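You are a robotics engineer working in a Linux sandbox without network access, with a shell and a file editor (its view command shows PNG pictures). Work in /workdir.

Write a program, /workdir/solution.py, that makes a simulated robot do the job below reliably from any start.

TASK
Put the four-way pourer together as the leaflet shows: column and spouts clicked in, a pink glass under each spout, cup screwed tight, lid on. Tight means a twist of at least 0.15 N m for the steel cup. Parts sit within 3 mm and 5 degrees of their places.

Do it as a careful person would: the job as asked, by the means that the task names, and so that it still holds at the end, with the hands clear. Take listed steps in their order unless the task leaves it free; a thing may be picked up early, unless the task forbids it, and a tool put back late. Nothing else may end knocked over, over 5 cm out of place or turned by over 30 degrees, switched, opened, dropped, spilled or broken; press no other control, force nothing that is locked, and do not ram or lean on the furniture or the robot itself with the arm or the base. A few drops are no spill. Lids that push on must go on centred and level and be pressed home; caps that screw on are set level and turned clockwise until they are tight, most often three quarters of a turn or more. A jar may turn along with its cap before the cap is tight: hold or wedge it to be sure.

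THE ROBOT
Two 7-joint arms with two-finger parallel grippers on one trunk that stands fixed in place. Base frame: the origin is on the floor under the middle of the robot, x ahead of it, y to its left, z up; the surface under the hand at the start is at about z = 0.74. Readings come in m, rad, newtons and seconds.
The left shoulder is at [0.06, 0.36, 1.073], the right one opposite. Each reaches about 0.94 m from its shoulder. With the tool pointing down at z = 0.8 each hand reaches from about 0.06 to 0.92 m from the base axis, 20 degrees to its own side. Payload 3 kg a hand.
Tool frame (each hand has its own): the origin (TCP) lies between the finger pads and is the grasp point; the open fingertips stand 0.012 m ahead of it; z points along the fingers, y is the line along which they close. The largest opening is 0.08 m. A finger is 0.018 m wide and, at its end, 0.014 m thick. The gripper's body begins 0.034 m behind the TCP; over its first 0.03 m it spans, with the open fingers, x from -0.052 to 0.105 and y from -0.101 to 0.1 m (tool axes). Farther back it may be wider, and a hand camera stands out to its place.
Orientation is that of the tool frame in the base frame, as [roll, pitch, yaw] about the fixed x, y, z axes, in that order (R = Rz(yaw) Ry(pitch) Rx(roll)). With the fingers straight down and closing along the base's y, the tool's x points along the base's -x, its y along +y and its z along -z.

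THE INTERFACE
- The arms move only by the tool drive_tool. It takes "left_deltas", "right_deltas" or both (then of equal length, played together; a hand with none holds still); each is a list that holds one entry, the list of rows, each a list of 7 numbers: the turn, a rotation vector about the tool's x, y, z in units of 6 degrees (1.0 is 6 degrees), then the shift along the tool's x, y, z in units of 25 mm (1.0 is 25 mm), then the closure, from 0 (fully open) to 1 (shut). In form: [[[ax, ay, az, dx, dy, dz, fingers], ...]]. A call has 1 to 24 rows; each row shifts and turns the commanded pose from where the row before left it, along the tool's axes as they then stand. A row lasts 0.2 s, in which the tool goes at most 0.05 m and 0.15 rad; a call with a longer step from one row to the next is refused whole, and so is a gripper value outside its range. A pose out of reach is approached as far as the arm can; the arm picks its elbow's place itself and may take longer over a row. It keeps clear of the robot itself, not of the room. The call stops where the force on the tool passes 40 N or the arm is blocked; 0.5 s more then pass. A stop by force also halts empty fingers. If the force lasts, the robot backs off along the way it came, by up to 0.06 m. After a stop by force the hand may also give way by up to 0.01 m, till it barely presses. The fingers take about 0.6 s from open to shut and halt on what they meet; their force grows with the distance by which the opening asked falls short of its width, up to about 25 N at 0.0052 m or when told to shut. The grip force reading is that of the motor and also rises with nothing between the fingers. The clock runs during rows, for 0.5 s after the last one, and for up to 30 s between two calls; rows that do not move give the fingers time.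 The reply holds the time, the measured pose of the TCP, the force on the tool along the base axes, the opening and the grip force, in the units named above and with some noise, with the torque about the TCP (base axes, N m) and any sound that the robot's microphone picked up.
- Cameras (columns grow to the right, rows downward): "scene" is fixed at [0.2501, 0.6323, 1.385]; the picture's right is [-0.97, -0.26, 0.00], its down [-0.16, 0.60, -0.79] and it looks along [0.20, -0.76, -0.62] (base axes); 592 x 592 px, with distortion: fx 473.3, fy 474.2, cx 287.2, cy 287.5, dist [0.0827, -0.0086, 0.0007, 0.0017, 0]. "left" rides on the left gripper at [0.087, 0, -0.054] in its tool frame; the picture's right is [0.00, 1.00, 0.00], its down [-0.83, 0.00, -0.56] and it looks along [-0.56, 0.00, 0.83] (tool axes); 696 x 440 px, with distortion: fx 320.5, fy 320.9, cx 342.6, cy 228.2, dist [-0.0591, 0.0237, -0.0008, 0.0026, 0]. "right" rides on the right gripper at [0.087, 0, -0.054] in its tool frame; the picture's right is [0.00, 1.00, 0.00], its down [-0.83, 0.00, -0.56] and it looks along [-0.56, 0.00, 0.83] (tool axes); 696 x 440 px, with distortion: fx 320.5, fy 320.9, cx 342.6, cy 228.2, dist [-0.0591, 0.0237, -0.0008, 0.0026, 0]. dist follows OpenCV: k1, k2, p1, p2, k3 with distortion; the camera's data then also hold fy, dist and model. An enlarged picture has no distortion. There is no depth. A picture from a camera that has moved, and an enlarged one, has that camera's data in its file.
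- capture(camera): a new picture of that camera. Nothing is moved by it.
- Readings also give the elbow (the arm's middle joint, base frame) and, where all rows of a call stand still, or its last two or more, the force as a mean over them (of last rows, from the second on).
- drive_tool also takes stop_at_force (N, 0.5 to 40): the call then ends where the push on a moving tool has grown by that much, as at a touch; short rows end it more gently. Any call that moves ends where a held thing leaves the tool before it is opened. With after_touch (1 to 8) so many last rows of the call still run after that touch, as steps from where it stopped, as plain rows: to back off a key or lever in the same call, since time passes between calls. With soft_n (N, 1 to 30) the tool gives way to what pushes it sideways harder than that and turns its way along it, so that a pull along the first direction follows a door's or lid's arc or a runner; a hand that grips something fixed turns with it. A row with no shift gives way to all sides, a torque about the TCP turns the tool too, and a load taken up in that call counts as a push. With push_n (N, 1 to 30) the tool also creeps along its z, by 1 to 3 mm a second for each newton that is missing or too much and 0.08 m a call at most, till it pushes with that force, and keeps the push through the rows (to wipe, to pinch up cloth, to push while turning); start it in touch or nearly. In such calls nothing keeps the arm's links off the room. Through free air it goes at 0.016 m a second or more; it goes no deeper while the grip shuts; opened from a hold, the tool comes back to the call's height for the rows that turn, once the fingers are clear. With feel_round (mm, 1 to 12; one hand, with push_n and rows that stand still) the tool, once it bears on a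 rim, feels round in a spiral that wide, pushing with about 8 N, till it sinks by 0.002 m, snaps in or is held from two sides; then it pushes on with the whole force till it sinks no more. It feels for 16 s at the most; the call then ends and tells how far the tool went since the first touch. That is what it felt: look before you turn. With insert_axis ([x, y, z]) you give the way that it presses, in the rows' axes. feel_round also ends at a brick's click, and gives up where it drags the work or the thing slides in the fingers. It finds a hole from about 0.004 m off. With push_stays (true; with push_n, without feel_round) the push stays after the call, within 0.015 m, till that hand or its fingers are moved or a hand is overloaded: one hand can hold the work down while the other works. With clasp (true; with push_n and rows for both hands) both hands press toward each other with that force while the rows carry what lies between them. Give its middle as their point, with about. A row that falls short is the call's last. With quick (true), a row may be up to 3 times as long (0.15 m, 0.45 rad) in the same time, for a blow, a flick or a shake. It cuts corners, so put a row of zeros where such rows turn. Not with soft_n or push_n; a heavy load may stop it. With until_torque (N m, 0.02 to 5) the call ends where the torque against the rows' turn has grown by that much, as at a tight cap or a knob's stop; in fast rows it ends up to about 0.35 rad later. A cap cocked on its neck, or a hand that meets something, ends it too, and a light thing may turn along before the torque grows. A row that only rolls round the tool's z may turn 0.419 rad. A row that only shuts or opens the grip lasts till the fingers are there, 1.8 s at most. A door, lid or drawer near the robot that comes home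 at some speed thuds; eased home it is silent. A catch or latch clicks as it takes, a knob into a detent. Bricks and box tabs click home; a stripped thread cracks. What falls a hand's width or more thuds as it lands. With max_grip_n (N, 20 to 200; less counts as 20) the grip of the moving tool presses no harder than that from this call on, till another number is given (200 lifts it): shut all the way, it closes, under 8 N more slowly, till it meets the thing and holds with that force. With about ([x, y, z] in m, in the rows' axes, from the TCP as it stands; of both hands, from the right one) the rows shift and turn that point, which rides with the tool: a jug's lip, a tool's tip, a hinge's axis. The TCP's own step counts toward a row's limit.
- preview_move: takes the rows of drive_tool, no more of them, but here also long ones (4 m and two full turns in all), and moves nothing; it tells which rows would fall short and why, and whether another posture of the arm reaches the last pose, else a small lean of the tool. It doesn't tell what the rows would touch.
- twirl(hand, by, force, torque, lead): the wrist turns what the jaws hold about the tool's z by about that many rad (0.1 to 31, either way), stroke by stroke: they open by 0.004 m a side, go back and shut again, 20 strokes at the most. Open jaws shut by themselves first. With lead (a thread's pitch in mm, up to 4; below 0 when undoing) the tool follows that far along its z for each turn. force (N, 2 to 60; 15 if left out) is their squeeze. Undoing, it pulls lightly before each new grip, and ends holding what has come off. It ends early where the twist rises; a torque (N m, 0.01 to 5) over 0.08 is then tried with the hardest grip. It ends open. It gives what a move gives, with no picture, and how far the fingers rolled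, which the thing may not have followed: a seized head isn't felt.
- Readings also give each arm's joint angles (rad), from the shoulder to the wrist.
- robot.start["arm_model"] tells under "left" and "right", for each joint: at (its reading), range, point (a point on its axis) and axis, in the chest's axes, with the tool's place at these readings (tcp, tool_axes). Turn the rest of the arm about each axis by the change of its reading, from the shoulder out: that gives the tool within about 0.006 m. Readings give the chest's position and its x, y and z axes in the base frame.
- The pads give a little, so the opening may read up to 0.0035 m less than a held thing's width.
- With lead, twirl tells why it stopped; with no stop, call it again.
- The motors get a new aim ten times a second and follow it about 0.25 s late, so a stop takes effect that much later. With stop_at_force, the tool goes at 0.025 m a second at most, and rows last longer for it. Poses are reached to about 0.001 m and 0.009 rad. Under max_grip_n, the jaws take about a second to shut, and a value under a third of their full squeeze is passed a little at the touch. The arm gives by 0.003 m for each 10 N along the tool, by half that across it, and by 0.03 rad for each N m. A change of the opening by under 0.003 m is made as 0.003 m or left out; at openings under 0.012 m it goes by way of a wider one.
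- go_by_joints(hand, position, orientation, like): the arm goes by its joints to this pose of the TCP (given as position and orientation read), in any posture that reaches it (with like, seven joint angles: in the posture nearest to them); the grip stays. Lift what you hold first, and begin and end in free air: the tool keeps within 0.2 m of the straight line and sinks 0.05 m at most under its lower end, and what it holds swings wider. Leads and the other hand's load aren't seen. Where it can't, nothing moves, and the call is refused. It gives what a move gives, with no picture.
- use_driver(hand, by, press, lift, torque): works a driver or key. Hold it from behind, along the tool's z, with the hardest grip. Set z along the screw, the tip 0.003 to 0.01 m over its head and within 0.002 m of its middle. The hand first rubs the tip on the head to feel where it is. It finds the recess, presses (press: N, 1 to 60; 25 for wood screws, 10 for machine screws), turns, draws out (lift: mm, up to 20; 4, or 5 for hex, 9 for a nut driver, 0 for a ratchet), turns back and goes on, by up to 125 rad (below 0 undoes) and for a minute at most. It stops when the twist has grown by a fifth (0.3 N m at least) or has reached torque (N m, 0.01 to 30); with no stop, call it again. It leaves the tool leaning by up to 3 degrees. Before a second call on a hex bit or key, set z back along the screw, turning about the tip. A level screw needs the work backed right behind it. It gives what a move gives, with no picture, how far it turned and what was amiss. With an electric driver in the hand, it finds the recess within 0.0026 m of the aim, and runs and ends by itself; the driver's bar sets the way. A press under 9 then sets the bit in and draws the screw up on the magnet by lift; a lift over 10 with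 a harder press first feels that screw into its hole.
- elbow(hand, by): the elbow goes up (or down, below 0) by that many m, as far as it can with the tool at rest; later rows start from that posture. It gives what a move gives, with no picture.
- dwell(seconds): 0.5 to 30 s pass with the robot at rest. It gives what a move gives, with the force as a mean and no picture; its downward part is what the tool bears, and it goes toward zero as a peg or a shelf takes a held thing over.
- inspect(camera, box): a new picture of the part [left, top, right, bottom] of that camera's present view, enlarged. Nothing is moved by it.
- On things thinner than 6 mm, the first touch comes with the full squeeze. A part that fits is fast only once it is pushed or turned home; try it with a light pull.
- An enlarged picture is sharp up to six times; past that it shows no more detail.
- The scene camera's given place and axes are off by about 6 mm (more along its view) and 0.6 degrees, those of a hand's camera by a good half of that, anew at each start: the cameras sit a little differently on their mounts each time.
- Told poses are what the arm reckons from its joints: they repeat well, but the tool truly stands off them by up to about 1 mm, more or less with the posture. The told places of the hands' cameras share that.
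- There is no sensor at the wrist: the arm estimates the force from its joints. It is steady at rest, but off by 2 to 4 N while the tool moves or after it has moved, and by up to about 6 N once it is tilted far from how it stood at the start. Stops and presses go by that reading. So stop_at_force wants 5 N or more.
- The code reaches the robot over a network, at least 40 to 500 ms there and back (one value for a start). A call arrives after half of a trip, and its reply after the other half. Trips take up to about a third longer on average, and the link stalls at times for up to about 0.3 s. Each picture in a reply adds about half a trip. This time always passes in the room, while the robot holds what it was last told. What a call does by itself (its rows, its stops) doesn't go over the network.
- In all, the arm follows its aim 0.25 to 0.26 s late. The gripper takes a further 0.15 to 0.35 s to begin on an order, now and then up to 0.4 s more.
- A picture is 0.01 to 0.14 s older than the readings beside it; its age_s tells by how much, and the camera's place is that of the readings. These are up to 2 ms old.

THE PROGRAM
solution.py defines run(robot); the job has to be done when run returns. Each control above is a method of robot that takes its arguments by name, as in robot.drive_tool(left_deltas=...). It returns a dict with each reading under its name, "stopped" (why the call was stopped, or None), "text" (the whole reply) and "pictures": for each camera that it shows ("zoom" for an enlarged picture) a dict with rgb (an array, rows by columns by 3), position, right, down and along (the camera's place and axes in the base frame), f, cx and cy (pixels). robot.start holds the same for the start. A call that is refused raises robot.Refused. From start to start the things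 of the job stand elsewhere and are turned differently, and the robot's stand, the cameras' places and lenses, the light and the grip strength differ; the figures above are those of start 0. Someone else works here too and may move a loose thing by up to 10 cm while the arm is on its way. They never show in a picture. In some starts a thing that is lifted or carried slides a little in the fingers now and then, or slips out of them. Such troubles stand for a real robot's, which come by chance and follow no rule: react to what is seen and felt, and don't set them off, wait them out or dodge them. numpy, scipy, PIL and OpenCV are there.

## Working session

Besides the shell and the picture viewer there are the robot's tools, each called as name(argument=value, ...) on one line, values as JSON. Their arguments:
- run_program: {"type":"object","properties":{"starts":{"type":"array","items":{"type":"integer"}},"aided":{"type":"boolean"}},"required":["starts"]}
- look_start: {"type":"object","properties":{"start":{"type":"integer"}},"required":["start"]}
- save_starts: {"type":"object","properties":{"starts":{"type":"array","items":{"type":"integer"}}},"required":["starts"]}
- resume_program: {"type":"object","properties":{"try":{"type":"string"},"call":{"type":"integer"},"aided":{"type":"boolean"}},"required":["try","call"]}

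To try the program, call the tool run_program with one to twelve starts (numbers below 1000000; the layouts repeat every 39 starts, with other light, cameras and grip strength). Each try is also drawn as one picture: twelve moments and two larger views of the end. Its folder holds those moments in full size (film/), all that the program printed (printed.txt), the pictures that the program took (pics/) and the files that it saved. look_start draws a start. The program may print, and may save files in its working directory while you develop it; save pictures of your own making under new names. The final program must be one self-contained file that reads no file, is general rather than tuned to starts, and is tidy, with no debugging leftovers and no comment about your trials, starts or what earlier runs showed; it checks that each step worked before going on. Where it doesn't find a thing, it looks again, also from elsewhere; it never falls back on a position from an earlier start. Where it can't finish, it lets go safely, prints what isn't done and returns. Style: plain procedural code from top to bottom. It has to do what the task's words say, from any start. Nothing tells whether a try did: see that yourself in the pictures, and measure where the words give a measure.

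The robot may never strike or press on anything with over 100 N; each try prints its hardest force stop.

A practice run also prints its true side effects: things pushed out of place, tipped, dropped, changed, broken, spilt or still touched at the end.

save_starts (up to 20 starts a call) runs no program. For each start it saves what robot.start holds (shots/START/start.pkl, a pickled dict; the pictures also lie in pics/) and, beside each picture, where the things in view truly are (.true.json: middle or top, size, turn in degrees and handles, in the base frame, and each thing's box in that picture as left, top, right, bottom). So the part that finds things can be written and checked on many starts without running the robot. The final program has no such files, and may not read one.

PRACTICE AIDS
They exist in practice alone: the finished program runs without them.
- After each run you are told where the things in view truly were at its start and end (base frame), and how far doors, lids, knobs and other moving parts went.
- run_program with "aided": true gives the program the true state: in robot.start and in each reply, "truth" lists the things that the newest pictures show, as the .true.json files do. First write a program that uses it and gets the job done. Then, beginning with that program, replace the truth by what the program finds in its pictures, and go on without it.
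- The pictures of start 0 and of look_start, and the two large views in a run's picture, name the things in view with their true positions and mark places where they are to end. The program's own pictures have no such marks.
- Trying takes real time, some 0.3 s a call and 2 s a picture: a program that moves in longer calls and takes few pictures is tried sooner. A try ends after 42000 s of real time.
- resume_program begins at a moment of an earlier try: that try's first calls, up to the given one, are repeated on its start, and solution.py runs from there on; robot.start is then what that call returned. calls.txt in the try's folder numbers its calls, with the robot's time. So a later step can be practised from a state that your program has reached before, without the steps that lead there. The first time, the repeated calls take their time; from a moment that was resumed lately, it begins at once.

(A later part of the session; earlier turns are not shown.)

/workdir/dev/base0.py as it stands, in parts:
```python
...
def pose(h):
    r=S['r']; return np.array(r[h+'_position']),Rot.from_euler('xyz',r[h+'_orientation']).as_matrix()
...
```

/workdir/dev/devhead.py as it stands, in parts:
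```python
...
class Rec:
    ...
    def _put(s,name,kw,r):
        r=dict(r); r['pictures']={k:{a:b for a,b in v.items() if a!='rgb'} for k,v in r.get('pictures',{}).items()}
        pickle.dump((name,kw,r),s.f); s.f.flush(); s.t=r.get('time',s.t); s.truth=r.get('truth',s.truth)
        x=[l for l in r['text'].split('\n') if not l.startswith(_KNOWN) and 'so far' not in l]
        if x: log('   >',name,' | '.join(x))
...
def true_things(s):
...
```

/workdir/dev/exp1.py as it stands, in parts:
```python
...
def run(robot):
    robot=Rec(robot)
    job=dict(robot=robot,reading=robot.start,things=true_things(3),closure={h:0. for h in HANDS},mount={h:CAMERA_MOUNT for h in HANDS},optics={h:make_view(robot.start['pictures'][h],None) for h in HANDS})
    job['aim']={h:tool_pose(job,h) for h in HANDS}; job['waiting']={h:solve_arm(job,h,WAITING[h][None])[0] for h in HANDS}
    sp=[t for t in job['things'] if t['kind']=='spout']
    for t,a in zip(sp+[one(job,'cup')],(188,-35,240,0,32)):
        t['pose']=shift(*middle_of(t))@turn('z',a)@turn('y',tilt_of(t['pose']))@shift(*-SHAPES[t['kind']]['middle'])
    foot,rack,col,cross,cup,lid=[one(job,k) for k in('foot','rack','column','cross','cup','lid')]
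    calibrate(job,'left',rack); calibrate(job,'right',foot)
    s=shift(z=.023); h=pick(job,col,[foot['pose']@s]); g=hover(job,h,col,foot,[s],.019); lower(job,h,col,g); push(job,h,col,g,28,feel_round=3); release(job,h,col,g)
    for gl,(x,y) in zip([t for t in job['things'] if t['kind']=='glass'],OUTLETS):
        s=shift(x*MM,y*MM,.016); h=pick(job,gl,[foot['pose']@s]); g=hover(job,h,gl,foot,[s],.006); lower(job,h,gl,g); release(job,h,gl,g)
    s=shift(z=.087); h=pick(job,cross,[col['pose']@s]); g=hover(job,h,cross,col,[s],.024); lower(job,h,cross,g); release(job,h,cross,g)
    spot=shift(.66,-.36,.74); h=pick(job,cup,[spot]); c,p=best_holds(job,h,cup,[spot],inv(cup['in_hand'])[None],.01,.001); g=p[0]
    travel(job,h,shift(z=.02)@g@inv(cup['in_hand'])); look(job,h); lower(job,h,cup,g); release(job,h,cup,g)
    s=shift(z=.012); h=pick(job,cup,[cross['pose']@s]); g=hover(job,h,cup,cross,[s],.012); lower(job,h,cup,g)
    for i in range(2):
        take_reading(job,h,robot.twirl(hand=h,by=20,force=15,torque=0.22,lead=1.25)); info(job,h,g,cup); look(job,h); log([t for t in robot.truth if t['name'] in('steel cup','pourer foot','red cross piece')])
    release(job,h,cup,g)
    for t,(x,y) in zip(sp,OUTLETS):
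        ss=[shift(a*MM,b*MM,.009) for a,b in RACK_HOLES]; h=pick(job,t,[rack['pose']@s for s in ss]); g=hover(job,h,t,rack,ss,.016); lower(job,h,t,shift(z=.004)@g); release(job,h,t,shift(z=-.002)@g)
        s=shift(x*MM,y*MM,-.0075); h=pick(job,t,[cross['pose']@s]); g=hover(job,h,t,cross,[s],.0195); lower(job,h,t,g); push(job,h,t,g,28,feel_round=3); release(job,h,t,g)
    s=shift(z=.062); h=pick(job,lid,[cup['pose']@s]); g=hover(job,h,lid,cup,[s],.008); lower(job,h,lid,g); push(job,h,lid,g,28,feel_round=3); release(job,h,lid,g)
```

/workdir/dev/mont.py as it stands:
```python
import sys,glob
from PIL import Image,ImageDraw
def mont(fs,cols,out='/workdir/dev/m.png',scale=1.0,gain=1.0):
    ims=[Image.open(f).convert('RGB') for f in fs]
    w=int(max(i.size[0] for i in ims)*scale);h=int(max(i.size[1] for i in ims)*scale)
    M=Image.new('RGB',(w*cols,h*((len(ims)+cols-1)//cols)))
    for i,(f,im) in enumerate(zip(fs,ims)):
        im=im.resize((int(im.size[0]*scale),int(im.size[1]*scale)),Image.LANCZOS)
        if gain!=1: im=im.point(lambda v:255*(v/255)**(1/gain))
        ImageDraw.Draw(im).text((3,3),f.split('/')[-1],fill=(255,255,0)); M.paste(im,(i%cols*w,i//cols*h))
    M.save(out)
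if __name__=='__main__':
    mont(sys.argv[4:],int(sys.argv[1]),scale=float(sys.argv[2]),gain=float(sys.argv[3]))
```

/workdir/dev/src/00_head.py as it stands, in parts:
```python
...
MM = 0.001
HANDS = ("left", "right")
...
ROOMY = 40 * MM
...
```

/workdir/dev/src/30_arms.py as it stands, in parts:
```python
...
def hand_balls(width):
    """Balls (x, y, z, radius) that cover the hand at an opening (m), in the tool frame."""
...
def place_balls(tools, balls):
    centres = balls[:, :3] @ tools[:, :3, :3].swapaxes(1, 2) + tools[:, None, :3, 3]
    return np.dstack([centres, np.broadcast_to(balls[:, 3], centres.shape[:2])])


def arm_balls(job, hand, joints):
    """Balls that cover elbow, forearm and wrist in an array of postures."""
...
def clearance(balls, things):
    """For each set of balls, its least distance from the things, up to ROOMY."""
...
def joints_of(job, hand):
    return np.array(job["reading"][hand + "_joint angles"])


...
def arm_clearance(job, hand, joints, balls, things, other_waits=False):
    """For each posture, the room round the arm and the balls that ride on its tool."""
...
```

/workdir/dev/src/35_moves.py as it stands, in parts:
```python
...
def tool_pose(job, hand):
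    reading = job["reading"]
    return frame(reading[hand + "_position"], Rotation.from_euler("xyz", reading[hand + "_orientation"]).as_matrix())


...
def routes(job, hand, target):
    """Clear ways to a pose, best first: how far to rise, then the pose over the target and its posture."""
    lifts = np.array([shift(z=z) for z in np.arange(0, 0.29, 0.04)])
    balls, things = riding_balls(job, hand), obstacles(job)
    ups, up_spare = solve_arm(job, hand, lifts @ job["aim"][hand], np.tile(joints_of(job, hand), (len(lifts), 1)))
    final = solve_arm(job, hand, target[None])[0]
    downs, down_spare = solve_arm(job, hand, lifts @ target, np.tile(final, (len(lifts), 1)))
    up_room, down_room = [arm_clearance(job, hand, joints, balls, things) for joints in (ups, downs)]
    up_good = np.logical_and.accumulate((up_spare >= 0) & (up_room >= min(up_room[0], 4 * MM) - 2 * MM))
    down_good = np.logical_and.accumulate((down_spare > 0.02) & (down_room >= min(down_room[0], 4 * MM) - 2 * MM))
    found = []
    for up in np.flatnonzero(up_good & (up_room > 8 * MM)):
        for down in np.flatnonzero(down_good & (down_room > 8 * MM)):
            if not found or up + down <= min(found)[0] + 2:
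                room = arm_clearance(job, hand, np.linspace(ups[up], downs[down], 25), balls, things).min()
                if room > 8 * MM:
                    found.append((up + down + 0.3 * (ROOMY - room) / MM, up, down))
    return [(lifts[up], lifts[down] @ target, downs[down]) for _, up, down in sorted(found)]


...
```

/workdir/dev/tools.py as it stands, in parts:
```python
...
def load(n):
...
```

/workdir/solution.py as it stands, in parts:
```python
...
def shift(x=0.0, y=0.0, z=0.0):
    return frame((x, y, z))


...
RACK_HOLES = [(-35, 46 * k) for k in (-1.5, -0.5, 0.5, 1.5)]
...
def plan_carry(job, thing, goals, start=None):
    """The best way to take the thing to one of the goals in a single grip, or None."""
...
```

```bash
cd /workdir/dev; python3 mont.py 3 0.9 1.2 ../start0/pics/000_scene.png ../start0/pics/000_left.png ../start0/pics/000_right.png ../shots/3/pics/000_scene.png ../shots/3/pics/000_left.png ../shots/3/pics/000_right.png; cat ../shots/3/pics/000_scene.true.json | head -c 2500; python3 -c "
import pickle
d=pickle.load(open('/workdir/shots/3/start.pkl','rb'))
print(d.keys()); print(d['text']); print(d['arm_model']['right'])"
```

```text
{"time_s": 0.0, "things": [{"name": "pourer foot", "centre": [0.51, -0.154, 0.761], "size": [0.18, 0.18, 0.042], "yaw": -93.0, "tilt": 0, "foot_top_z": [0.74, 0.782], "box": [223, 226, 359, 358]}, {"name": "red cross piece", "centre": [0.59, 0.215, 0.746], "size": [0.148, 0.148, 0.012], "yaw": 129.0, "tilt": 0, "foot_top_z": [0.74, 0.752], "box": [150, 163, 165, 180]}, {"name": "pink shot glass", "centre": [0.556, -0.297, 0.772], "size": [0.046, 0.046, 0.064], "yaw": -150.0, "tilt": 0, "foot_top_z": [0.74, 0.804], "box": [365, 278, 393, 311]}, {"name": "pink shot glass", "centre": [0.391, -0.429, 0.772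], "size": [0.046, 0.046, 0.064], "yaw": -21.0, "tilt": 0, "foot_top_z": [0.74, 0.804], "box": [403, 407, 425, 427]}, {"name": "pink shot glass", "centre": [0.38, -0.33, 0.772], "size": [0.046, 0.046, 0.064], "yaw": 26.0, "tilt": 0, "foot_top_z": [0.74, 0.804], "box": [346, 378, 364, 406]}, {"name": "pink shot glass", "centre": [0.346, -0.037, 0.772], "size": [0.046, 0.046, 0.064], "yaw": -3.0, "tilt": 0, "foot_top_z": [0.74, 0.804], "box": [175, 330, 204, 362]}, {"name": "red lid", "centre": [0.334, -0.169, 0.754], "size": [0.058, 0.058, 0.028], "yaw": -174.0, "tilt": 0, "foot_top_z": [0.74, 0.768], "box": [243, 369, 277, 403]}, {"name": "square column", "centre": [0.443, 0.136, 0.801], "size": [0.024, 0.024, 0.111], "yaw": -90.0, "tilt": 0, "foot_top_z": [0.746, 0.857], "box": [116, 243, 135, 270]}, {"name": "spout", "centre": [0.569, -0.009, 0.749], "size": [0.018, 0.018, 0.036], "yaw": 106.0, "tilt": 91, "foot_top_z": [0.738, 0.76], "box": [224, 224, 235, 244]}, {"name": "spout", "centre": [0.453, -0.017, 0.749], "size": [0.018, 0.018, 0.036], "yaw": -121.0, "tilt": 91, "foot_top_z": [0.738, 0.76], "box": [198, 283, 219, 297]}, {"name": "spout", "centre": [0.65, -0.004, 0.749], "size": [0.018, 0.018, 0.036], "yaw": 155.0, "tilt": 91, "foot_top_z": [0.738, 0.76], "box": [240, 186, 255, 205]}, {"name": "spout", "centre": [0.336, 0.256, 0.749], "size": [0.018, 0.018, 0.036], "yaw": 90.0, "tilt": 91, "foot_top_z": [0.738, 0.76]}, {"name": "steel cup", "centre": [0.647, -0.322, 0.768], "size": [0.056, 0.056, 0.07], "yaw": -148.0, "tilt": 73, "foot_top_z": [0.73, 0.805], "box": [389, 234, 424, 277]}]}dict_keys(['stopped', 'text', 'time', 'left_position', 'left_orientation', 'left_wrist_force', 'left_moment', 'left_width', 'left_gripper_force', 'left_joint angles', 'left_elbow',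 'right_position', 'right_orientation', 'right_wrist_force', 'right_moment', 'right_width', 'right_gripper_force', 'right_joint angles', 'right_elbow', 'chest position', 'chest axes', 'pictures', 'arm_model'])
time: 0.0
left_position: [0.4092, 0.0337, 1.0577]
left_orientation: [3.141, 0.0, 3.142]
left_wrist_force: [0.0, 0.0, 0.0]
left_moment: [0.0, 0.0, 0.0]
left_width: 0.0801
left_gripper_force: 0.1
left_joint angles: [0.607, -0.194, 0.14, 2.321, 0.031, 1.012, 0.728]
left_elbow: [0.0691, 0.34, 1.3991]
right_position: [0.4074, -0.4682, 1.0491]
right_orientation: [3.138, -0.004, 3.136]
right_wrist_force: [0.0, 0.0, 0.0]
right_moment: [0.0, 0.0, 0.0]
right_width: 0.0801
right_gripper_force: 0.1
right_joint angles: [-0.321, -0.55, 0.017, 2.667, 0.012, 1.028, -0.309]
right_elbow: [-0.029, -0.3291, 1.3859]
chest position: [0.0, 0.0001, 1.0731]
chest axes: [[1.0, 0.0004, 0.0], [-0.0004, 1.0, 0.0], [0.0, 0.0, 1.0]]
{'at': [-0.32132, -0.54943, 0.01763, 2.66651, 0.01274, 1.02782, -0.3084], 'range': [[-2.86234, 2.86234], [-1.72788, 1.72788], [-2.86234, 2.86234], [0.10472, 3.03687], [-2.86234, 2.86234], [-0.57596, 3.12414], [-3.64774, 2.07694]], 'point': [[0.06, -0.36, 0.0], [0.06, -0.36, 0.0], [-0.0966, -0.3079, 0.2695], [-0.0294, -0.3287, 0.3126], [0.324, -0.4417, 0.1835], [0.324, -0.4417, 0.1835], [0.4074, -0.4686, 0.0762]], 'axis': [[0.0, 0.0, 1.0], [0.3159, 0.9488, 0.0], [-0.4954, 0.1649, 0.8528], [0.3016, 0.9534, -0.0092], [0.8131, -0.2623, -0.5196], [0.308, 0.9514, 0.0018], [-0.0027, 0.0027, -1.0]], 'slides': [False, False, False, False, False, False, False], 'tcp': [0.4071, -0.4683, -0.0238], 'tool_axes': [[-1.0, 0.0048, 0.0027], [0.0048, 1.0, 0.0027], [-0.0027, 0.0027, -1.0]]}
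```

View /workdir/dev/m.png

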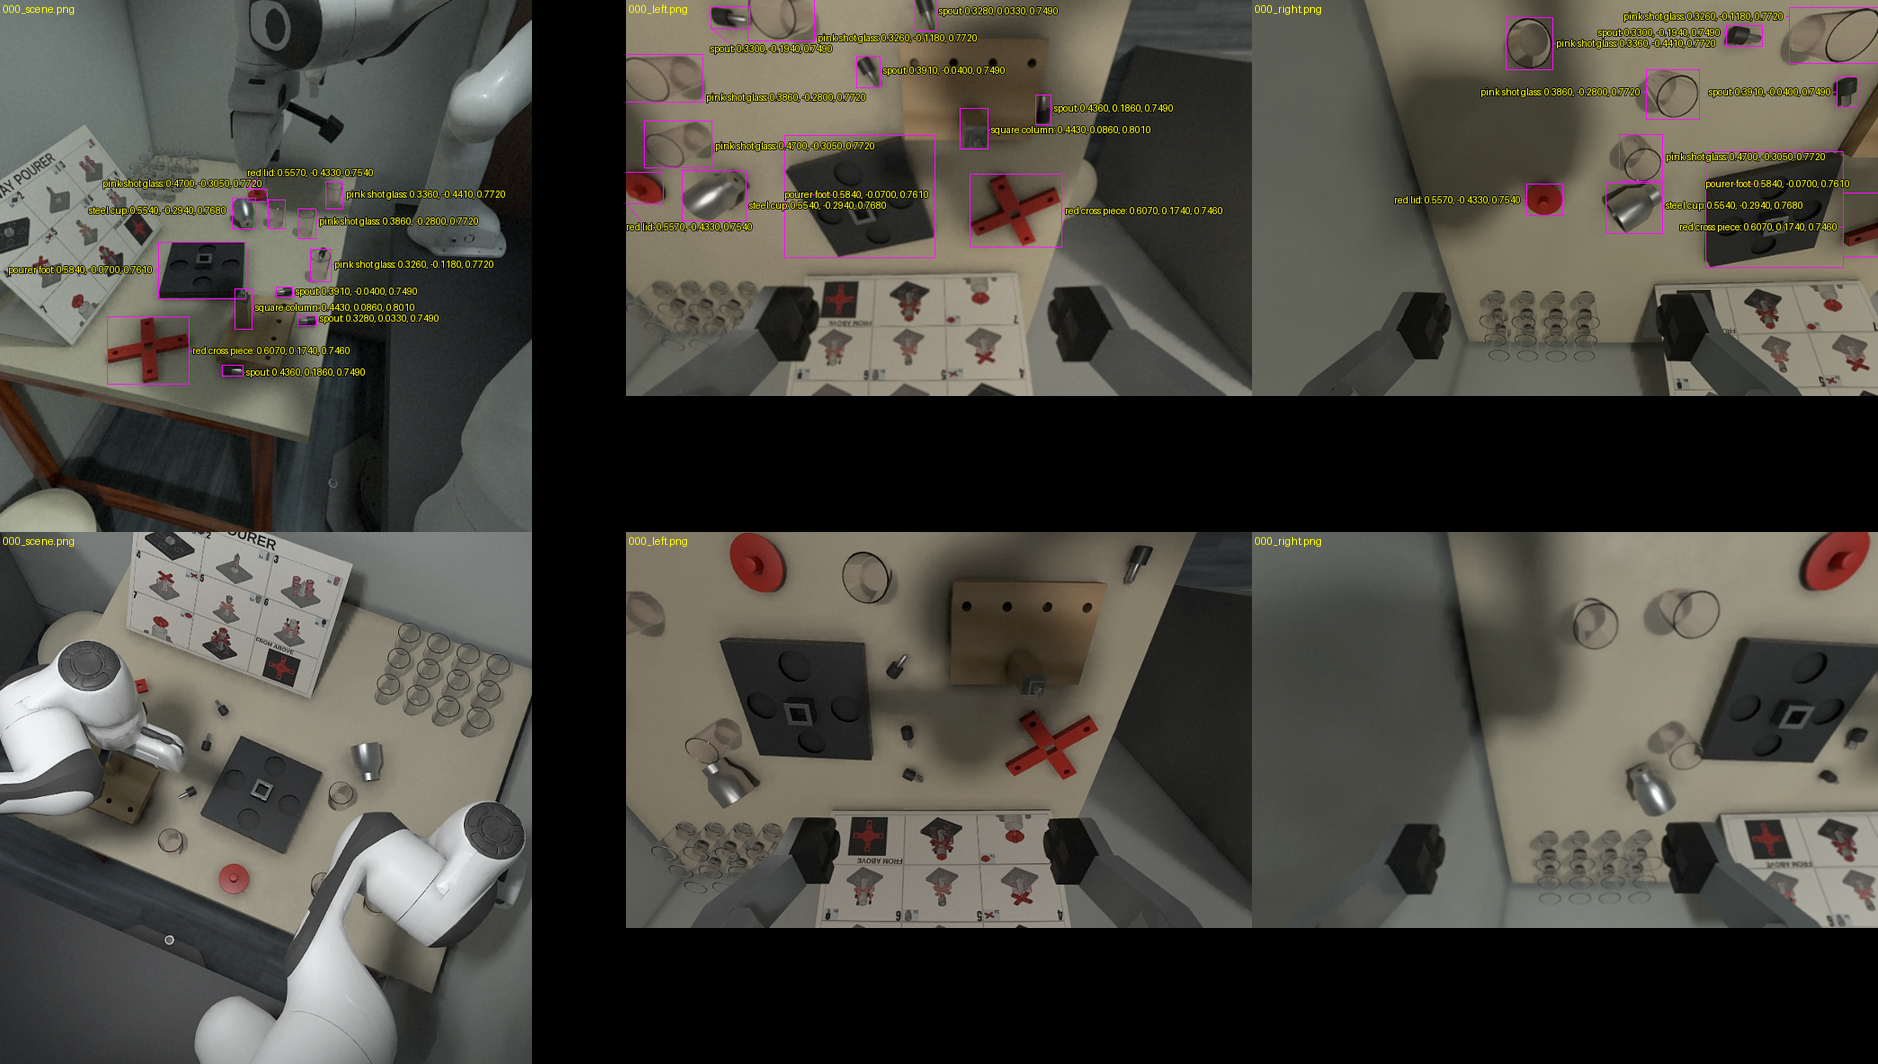

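```bash
cd /workdir/dev; cat > t9.py <<'EOF'
from tools import *
exec(open('devhead.py').read())
import types
for s in range(39):
    d=pickle.load(open(f'../shots/{s}/start.pkl','rb'))
    job={'robot':types.SimpleNamespace(start=d),'reading':d,'things':true_things(s),'aim':{}}
    o=[]
    for h in HANDS:
        q=joints_of(job,h)[None]; T=tool_pose(job,h)
        o+=[clearance(place_balls(T[None],hand_balls(.08)),job['things'])[0],clearance(arm_balls(job,h,q),job['things'])[0],arm_clearance(job,h,q,hand_balls(.08),job['things'])[0]]
    print(s,np.array(o)*1000,len(job['things']),d['right_position'],job['things'][0]['pose'][1,3]-.45)
EOF
python3 t9.py
```

```text
0 [40. 40. 40. 40. 40. 40.] 16 [0.4005, -0.4112, 1.0733] -0.634
1 [40. 40. 40. 40. 40. 40.] 16 [0.5635, -0.3913, 1.0064] -0.5840000000000001
2 [40. 40. 40. 40. 40. 40.] 16 [0.4512, -0.3355, 1.0691] -0.534
3 [40.   40.   40.    5.47 40.    5.63] 16 [0.4074, -0.4682, 1.0491] -0.5840000000000001
4 [40. 40. 40. 40. 40. 40.] 16 [0.3673, -0.422, 1.0643] -0.5840000000000001
5 [40. 40. 40. 40. 40. 40.] 16 [0.3427, -0.3427, 1.0812] -0.534
6 [40. 40. 40. 40. 40. 40.] 16 [0.5441, -0.341, 1.0166] -0.5840000000000001
7 [40. 40. 40. 40. 40. 40.] 16 [0.4717, -0.3594, 1.0558] -0.534
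8 [40.   40.   40.    1.95 40.    1.77] 16 [0.3681, -0.4221, 1.0427] -0.534
9 [40.   40.   40.   35.75 40.   36.25] 16 [0.5418, -0.3883, 1.0835] -0.534
10 [40.   40.   40.   14.16 40.   13.9 ] 16 [0.5054, -0.4596, 1.0843] -0.5840000000000001
11 [40.   40.   40.    1.66 40.    0.94] 16 [0.5255, -0.4223, 1.0228] -0.534
12 [40. 40. 40. 40. 40. 40.] 16 [0.4395, -0.2727, 1.0809] -0.534
13 [40. 40. 40. 40. 40. 40.] 16 [0.4936, -0.3405, 1.0501] -0.534
14 [40.   40.   40.   -6.65 40.   -5.92] 16 [0.4908, -0.4808, 1.0155] -0.5840000000000001
15 [40. 40. 40. 40. 40. 40.] 16 [0.373, -0.4577, 1.0577] -0.634
16 [ 40.    40.    40.   -20.35  40.   -20.96] 16 [0.434, -0.4944, 1.0928] -0.5840000000000001
17 [40. 40. 40. 40. 40. 40.] 16 [0.3478, -0.4704, 1.0323] -0.634
18 [40. 40. 40. 40. 40. 40.] 16 [0.3517, -0.4289, 0.9972] -0.5840000000000001
19 [40.   40.   40.   35.45 40.   35.75] 16 [0.455, -0.3885, 0.9963] -0.534
20 [40.   40.   40.   17.73 40.   17.94] 16 [0.4223, -0.4066, 0.9857] -0.534
21 [40. 40. 40. 40. 40. 40.] 16 [0.4111, -0.3449, 1.0709] -0.5840000000000001
22 [40. 40. 40. 40. 40. 40.] 16 [0.5865, -0.3725, 1.0468] -0.534
23 [40.   40.   40.   -5.05 40.   -5.08] 16 [0.4135, -0.5291, 0.9914] -0.634
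24 [40. 40. 40. 40. 40. 40.] 16 [0.5975, -0.3117, 1.0113] -0.534
25 [40. 40. 40. 40. 40. 40.] 16 [0.4441, -0.3712, 1.0255] -0.5840000000000001
26 [40.   40.   40.   26.45 40.   26.54] 16 [0.4767, -0.3976, 1.0846] -0.534
27 [40. 40. 40. 40. 40. 40.] 16 [0.4594, -0.301, 0.9993] -0.534
28 [40.   40.   40.   37.15 40.   37.15] 16 [0.4406, -0.437, 1.0088] -0.5840000000000001
29 [40. 40. 40. 40. 40. 40.] 16 [0.4723, -0.364, 1.0877] -0.534
30 [40.   40.   40.   12.26 40.   12.18] 16 [0.3447, -0.4117, 1.0927] -0.534
31 [40. 40. 40. 40. 40. 40.] 16 [0.3874, -0.4046, 1.0889] -0.5840000000000001
32 [40.   40.   40.   31.45 40.   31.43] 16 [0.3765, -0.4425, 1.0628] -0.5840000000000001
33 [40. 40. 40. 40. 40. 40.] 16 [0.4945, -0.1672, 1.0709] -0.534
34 [40.   40.   40.   17.95 40.   17.7 ] 16 [0.454, -0.4061, 1.008] -0.534
35 [40. 40. 40. 40. 40. 40.] 16 [0.4714, -0.3796, 1.0866] -0.5840000000000001
36 [40. 40. 40. 40. 40. 40.] 16 [0.4066, -0.38, 1.0339] -0.5840000000000001
37 [40.   40.   40.   25.65 40.   25.88] 16 [0.546, -0.3982, 1.0684] -0.534
38 [40. 40. 40. 40. 40. 40.] 16 [0.5047, -0.2923, 1.0662] -0.534
```

```bash
cd /workdir/dev; python3 - <<'EOF'
s=open('src/35_moves.py').read()
old=s[s.index("    found = []\n    for up in"):s.index("    return [(lifts[up], lifts[down] @ target")]
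new='''    found, ramp = [], np.linspace(-3 * MM, 60 * MM, 25)
    for up, down in sorted(np.argwhere(np.outer(up_good, down_good)).tolist(), key=sum):
        if found and up + down > min(found)[0]:
            break
        room = arm_clearance(job, hand, np.linspace(ups[up], downs[down], 25), balls, things)
        if (room > np.minimum(8 * MM, np.minimum(up_room[up_good].max() + ramp,
                                                 down_room[down_good].max() + ramp[::-1]))).all():
            found.append((up + down + 0.3 * (ROOMY - room.min()) / MM, up, down))
'''
open('src/35_moves.py','w').write(s.replace(old,new))
EOF
cat > fake.py <<'EOF'
# kinematic stand-in for the robot (offline only)
import pickle,copy
class Refused(Exception): pass
class Fake:
    def __init__(s,start,G):
        s.G=G; s.start=pickle.load(open(f'/workdir/shots/{start}/start.pkl','rb')); s.Refused=Refused; s.r=dict(s.start); s.r['text']=''; s.r['pictures']={}
        s.job={'robot':s}; s.n=0; s.truth=None; s.grab=None; s.t=0
        s.cmd={h:G['tool_pose']({'reading':s.r},h) for h in('left','right')}
    def _set(s,h,q,pose):
        R=s.G['Rotation']; s.r=dict(s.r); s.r[h+'_joint angles']=list(q); s.r[h+'_position']=list(pose[:3,3]); s.r[h+'_orientation']=list(R.from_matrix(pose[:3,:3]).as_euler('xyz')); s.cmd[h]=pose; s.r['stopped']=None; s.n+=1
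    def go_by_joints(s,hand,position,orientation,like):
        G=s.G; np=G['np']; T=G['frame'](position,G['Rotation'].from_euler('xyz',orientation).as_matrix())
        q,sp=G['solve_arm'](s.job,hand,T[None],np.array([like]))
        if sp[0]<0: raise Refused('no')
        s._set(hand,q[0],T); return s.r
    def drive_tool(s,**kw):
        G=s.G; np=G['np']
        for h in('left','right'):
            if h+'_deltas' in kw:
                T=s.cmd[h]; q=np.array([s.r[h+'_joint angles']]); rows=kw[h+'_deltas'][0]; assert 1<=len(rows)<=24
                for r in rows:
                    r=np.array(r); assert np.linalg.norm(r[3:6])<=2.0001
                    T=T@G['frame'](r[3:6]*.025,G['Rotation'].from_rotvec(np.radians(r[:3]*6)).as_matrix()); q,sp=G['solve_arm'](s.job,h,T[None],q)
                if sp[0]<0: T=G['arm_chain'](s.job,h,q)[0][0]
                s._set(h,q[0],T); s.r[h+'_width']=max(.08*(1-r[6]),s.grab or .018)
        return s.r
    def capture(s,camera): return {'pictures':{camera:s.start['pictures'][camera]},'text':''}
    def inspect(s,camera,box): return {'pictures':{'zoom':s.start['pictures'][camera]},'text':''}
    def twirl(s,**kw): return s.r
    def dwell(s,**kw): return s.r
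EOF
cat > t10.py <<'EOF'
from tools import *
exec(open('devhead.py').read()); exec(open('exp1.py').read())
from fake import Fake
fit=lambda form,guess,*a,**k:(guess,.9)
t=time.time(); run(Fake(3,globals())); print(time.time()-t)
EOF
python3 t10.py 2>&1 | tail -8; grep -v '  at\|seen\|inhand\|base\|after\|cal ' log.txt | cut -c1-150
```

```text
  File "/workdir/dev/t10.py", line 5, in <module>
    t=time.time(); run(Fake(3,globals())); print(time.time()-t)
                   ~~~^^^^^^^^^^^^^^^^^^^
  File "<string>", line 39, in run
  File "/workdir/dev/src/45_look.py", line 60, in calibrate
    log("cal", st(thing["pose"], pose), share)
    ^^^
NameError: name 'log' is not defined
[1 0]    > go_by_joints 
[2 0]    > go_by_joints 
[3 0]    > inspect 
```

```bash
cd /workdir/dev; sed -i "s/^from tools import \*/exec(open('tools.py').read())/" t10.py; sed -i "s/if not l.startswith(_KNOWN) and/if l and not l.startswith(_KNOWN) and/" devhead.py; python3 t10.py 2>&1 | tail -8; grep -v '  at\|seen\|inhand\|base\|after\|cal ' log.txt | cut -c1-150
```

```text
Traceback (most recent call last):
  File "/workdir/dev/t10.py", line 5, in <module>
    t=time.time(); run(Fake(3,globals())); print(time.time()-t)
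                   ~~~^^^^^^^^^^^^^^^^^^^
  File "<string>", line 48, in run
TypeError: 'NoneType' object is not iterable
[11 0] mount left [0. 0. 0.] [0. 0. 0.] 0.0 0.0
[22 0] mount right [0. 0. 0.] [0. 0. 0.] 0.0 0.0
[22 0] PICK column right 0.969 grip tilt 0.0 tool tilt 0.0
[31 0]  HOVER [0.48]
[42 0] PICK glass right 1.408 grip tilt 0.0 tool tilt 0.0
[52 0]  HOVER [0.83]
[61 0] PICK glass right 1.802 grip tilt 20.0 tool tilt 20.0
[70 0]  HOVER [0.51]
[79 0] PICK glass left 1.487 grip tilt 10.0 tool tilt 10.0
[89 0]  HOVER [0.66]
[98 0] PICK glass left 1.284 grip tilt 0.0 tool tilt 0.0
[107 0]  HOVER [0.76]
[116 0] PICK cross left 6.317 grip tilt 0.0 tool tilt 0.0
[125 0]  HOVER [3.81]
[134 0] PICK cup right 2.028 grip tilt 30.0 tool tilt 43.0
[152 0] PICK cup right 0.808 grip tilt 0.0 tool tilt 0.0
[161 0]  HOVER [0.45]
```

```bash
cd /workdir/dev; sed -i "s/for t in robot.truth if/for t in robot.truth or [] if/" exp1.py; python3 t10.py 2>&1 | tail -8; grep -v '  at\|seen\|inhand\|base\|after\|cal ' log.txt | cut -c1-150 | tail -22;  cat src/*.py devhead.py exp1.py > ../solution.py
```

```text
Traceback (most recent call last):
  File "/workdir/dev/t10.py", line 5, in <module>
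    t=time.time(); run(Fake(3,globals())); print(time.time()-t)
                   ~~~^^^^^^^^^^^^^^^^^^^
  File "<string>", line 51, in run
  File "<string>", line 5, in pick
TypeError: 'NoneType' object is not subscriptable
[11 0] mount left [0. 0. 0.] [0. 0. 0.] 0.0 0.0
[22 0] mount right [0. 0. 0.] [0. 0. 0.] 0.0 0.0
[22 0] PICK column right 0.969 grip tilt 0.0 tool tilt 0.0
[31 0]  HOVER [0.48]
[42 0] PICK glass right 1.408 grip tilt 0.0 tool tilt 0.0
[52 0]  HOVER [0.83]
[61 0] PICK glass right 1.802 grip tilt 20.0 tool tilt 20.0
[70 0]  HOVER [0.51]
[79 0] PICK glass left 1.487 grip tilt 10.0 tool tilt 10.0
[89 0]  HOVER [0.66]
[98 0] PICK glass left 1.284 grip tilt 0.0 tool tilt 0.0
[107 0]  HOVER [0.76]
[116 0] PICK cross left 6.317 grip tilt 0.0 tool tilt 0.0
[125 0]  HOVER [3.81]
[134 0] PICK cup right 2.028 grip tilt 30.0 tool tilt 43.0
[152 0] PICK cup right 0.808 grip tilt 0.0 tool tilt 0.0
[161 0]  HOVER [0.45]
[169 0] []
[171 0] []
```

```bash
cd /workdir/dev; python3 - <<'EOF'
s=open('exp1.py').read()
l=[x for x in s.split('\n') if x.startswith("        ss=[")][0]
s=s.replace(l+'\n','')
s=s.replace("    for gl,(x,y)","    for t in sp:\n"+l+"\n    for gl,(x,y)")
open('exp1.py','w').write(s)
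EOF
python3 t10.py 2>&1 | tail -8; grep -v '  at\|seen\|inhand\|base\|after\|cal ' log.txt | cut -c1-150 | tail -42;  cat src/*.py devhead.py exp1.py > ../solution.py
```

```text
Traceback (most recent call last):
  File "/workdir/dev/t10.py", line 5, in <module>
    t=time.time(); run(Fake(3,globals())); print(time.time()-t)
                   ~~~^^^^^^^^^^^^^^^^^^^
  File "<string>", line 42, in run
  File "<string>", line 5, in pick
TypeError: 'NoneType' object is not subscriptable
[11 0] mount left [0. 0. 0.] [0. 0. 0.] 0.0 0.0
[22 0] mount right [0. 0. 0.] [0. 0. 0.] 0.0 0.0
[22 0] PICK column right 0.969 grip tilt 0.0 tool tilt 0.0
[31 0]  HOVER [0.48]
[42 0] PICK spout left 8.473 grip tilt 70.0 tool tilt 21.0
[53 0]  HOVER [2.2]
```

```bash
cd /workdir/dev; python3 - <<'EOF'
s=open('exp1.py').read()
s=s.replace("    for t in sp:\n","    sp=[t for t in sp if plan_carry(job,t,[rack['pose']@shift(a*MM,b*MM,.009) for a,b in RACK_HOLES])]; sp=sp[::-1]\n    for t in sp:\n")
open('exp1.py','w').write(s)
EOF
python3 t10.py 2>&1 | tail -8; grep -v '  at\|seen\|inhand\|base\|after\|cal ' log.txt | cut -c1-150 | tail -42;  cat src/*.py devhead.py exp1.py > ../solution.py
```

```text
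14.203629493713379
[11 0] mount left [0. 0. 0.] [0. 0. 0.] 0.0 0.0
[22 0] mount right [0. 0. 0.] [0. 0. 0.] 0.0 0.0
[22 0] PICK column right 0.969 grip tilt 0.0 tool tilt 0.0
[31 0]  HOVER [0.48]
[42 0] PICK spout left 8.473 grip tilt 70.0 tool tilt 21.0
[53 0]  HOVER [2.2]
[63 0] PICK glass right 1.466 grip tilt 0.0 tool tilt 0.0
[73 0]  HOVER [0.83]
[82 0] PICK glass right 1.802 grip tilt 20.0 tool tilt 20.0
[91 0]  HOVER [0.51]
[100 0] PICK glass left 1.487 grip tilt 10.0 tool tilt 10.0
[110 0]  HOVER [0.66]
[119 0] PICK glass left 1.284 grip tilt 0.0 tool tilt 0.0
[128 0]  HOVER [0.76]
[137 0] PICK cross left 6.317 grip tilt 0.0 tool tilt 0.0
[146 0]  HOVER [3.81]
[155 0] PICK cup right 2.028 grip tilt 30.0 tool tilt 43.0
[173 0] PICK cup right 0.808 grip tilt 0.0 tool tilt 0.0
[182 0]  HOVER [0.45]
[190 0] []
[192 0] []
[195 0] PICK spout right 4.643 grip tilt 10.0 tool tilt 10.0
[205 0]  HOVER [1.85]
[216 0] PICK lid left 2.124 grip tilt 0.0 tool tilt 0.0
[227 0]  HOVER [1.28]
```

run_program(starts=[3], aided=true)

```text
start 3: the program crashed; ended at 450 s after 251 calls; force stops 0; side effects: none; picture: runs/010_start3/film.png
truly, at the start (base frame, m): pourer foot middle [0.51, -0.154, 0.761], turned -93.0 degrees; red cross piece middle [0.59, 0.215, 0.746], turned 129.0 degrees; pink shot glass middle [0.556, -0.297, 0.772], turned -150.0 degrees; pink shot glass middle [0.391, -0.429, 0.772], turned -21.0 degrees; pink shot glass middle [0.38, -0.33, 0.772], turned 26.0 degrees; pink shot glass middle [0.346, -0.037, 0.772], turned -3.0 degrees; red lid middle [0.334, -0.169, 0.754], turned -174.0 degrees; square column middle [0.443, 0.136, 0.801], turned -90.0 degrees; spout middle [0.569, -0.009, 0.749], turned 106.0 degrees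; spout middle [0.453, -0.017, 0.749], turned -121.0 degrees; spout middle [0.65, -0.004, 0.749], turned 155.0 degrees; spout middle [0.336, 0.256, 0.749], turned 90.0 degrees; steel cup middle [0.647, -0.322, 0.768], turned -148.0 degrees
truly, at the end (base frame, m): pourer foot middle [0.51, -0.154, 0.761], turned -93.0 degrees; red cross piece middle [0.51, -0.154, 0.856], turned 87.0 degrees; pink shot glass middle [0.508, -0.214, 0.786], turned -152.0 degrees; pink shot glass middle [0.571, -0.156, 0.786], turned 42.0 degrees; pink shot glass middle [0.514, -0.094, 0.786], turned 42.0 degrees; pink shot glass middle [0.451, -0.15, 0.786], turned -48.0 degrees; red lid middle [0.334, -0.169, 0.754], turned -174.0 degrees; square column middle [0.51, -0.154, 0.818], turned -93.0 degrees; spout middle [0.311, 0.068, 0.749], turned 148.0 degrees; spout middle [0.507, -0.214, 0.861], turned 59.0 degrees; spout middle [0.65, -0.004, 0.749], turned 155.0 degrees; spout middle [0.336, 0.256, 0.749], turned 90.0 degrees; steel cup middle [0.51, -0.154, 0.897], turned -30.0 degrees; pourer leaflet middle [0.836, 0.044, 0.873], turned -90.0 degrees
Traceback (most recent call last):
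  File "solution.py", line 863, in run
    s=shift(x*MM,y*MM,-.0075); h=pick(job,t,[cross['pose']@s]); g=hover(job,h,t,cross,[s],.0195); lower(job,h,t,g); push(job,h,t,g,28,feel_round=3); release(job,h,t,g)
                                 ~~~~^^^^^^^^^^^^^^^^^^^^^^^^^
  File "solution.py", line 821, in pick
    drive(job,h,shift(z=.05)@job['aim'][h]); info(job,h,p,th); return h
    ~~~~~^^^^^^^^^^^^^^^^^^^^^^^^^^^^^^^^^^
  File "solution.py", line 359, in drive
    reply = play(job, hand, rows[first:first + 24], **({"stop_at_force": touch} if touch else {}))
  File "solution.py", line 348, in play
    return take_reading(job, hand, job["robot"].drive_tool(**{hand + "_deltas": [rows]}, **options))
  File "solution.py", line 342, in take_reading
    raise RuntimeError("the %s slipped out of the fingers" % thing["kind"])
RuntimeError: the spout slipped out of the fingers
```

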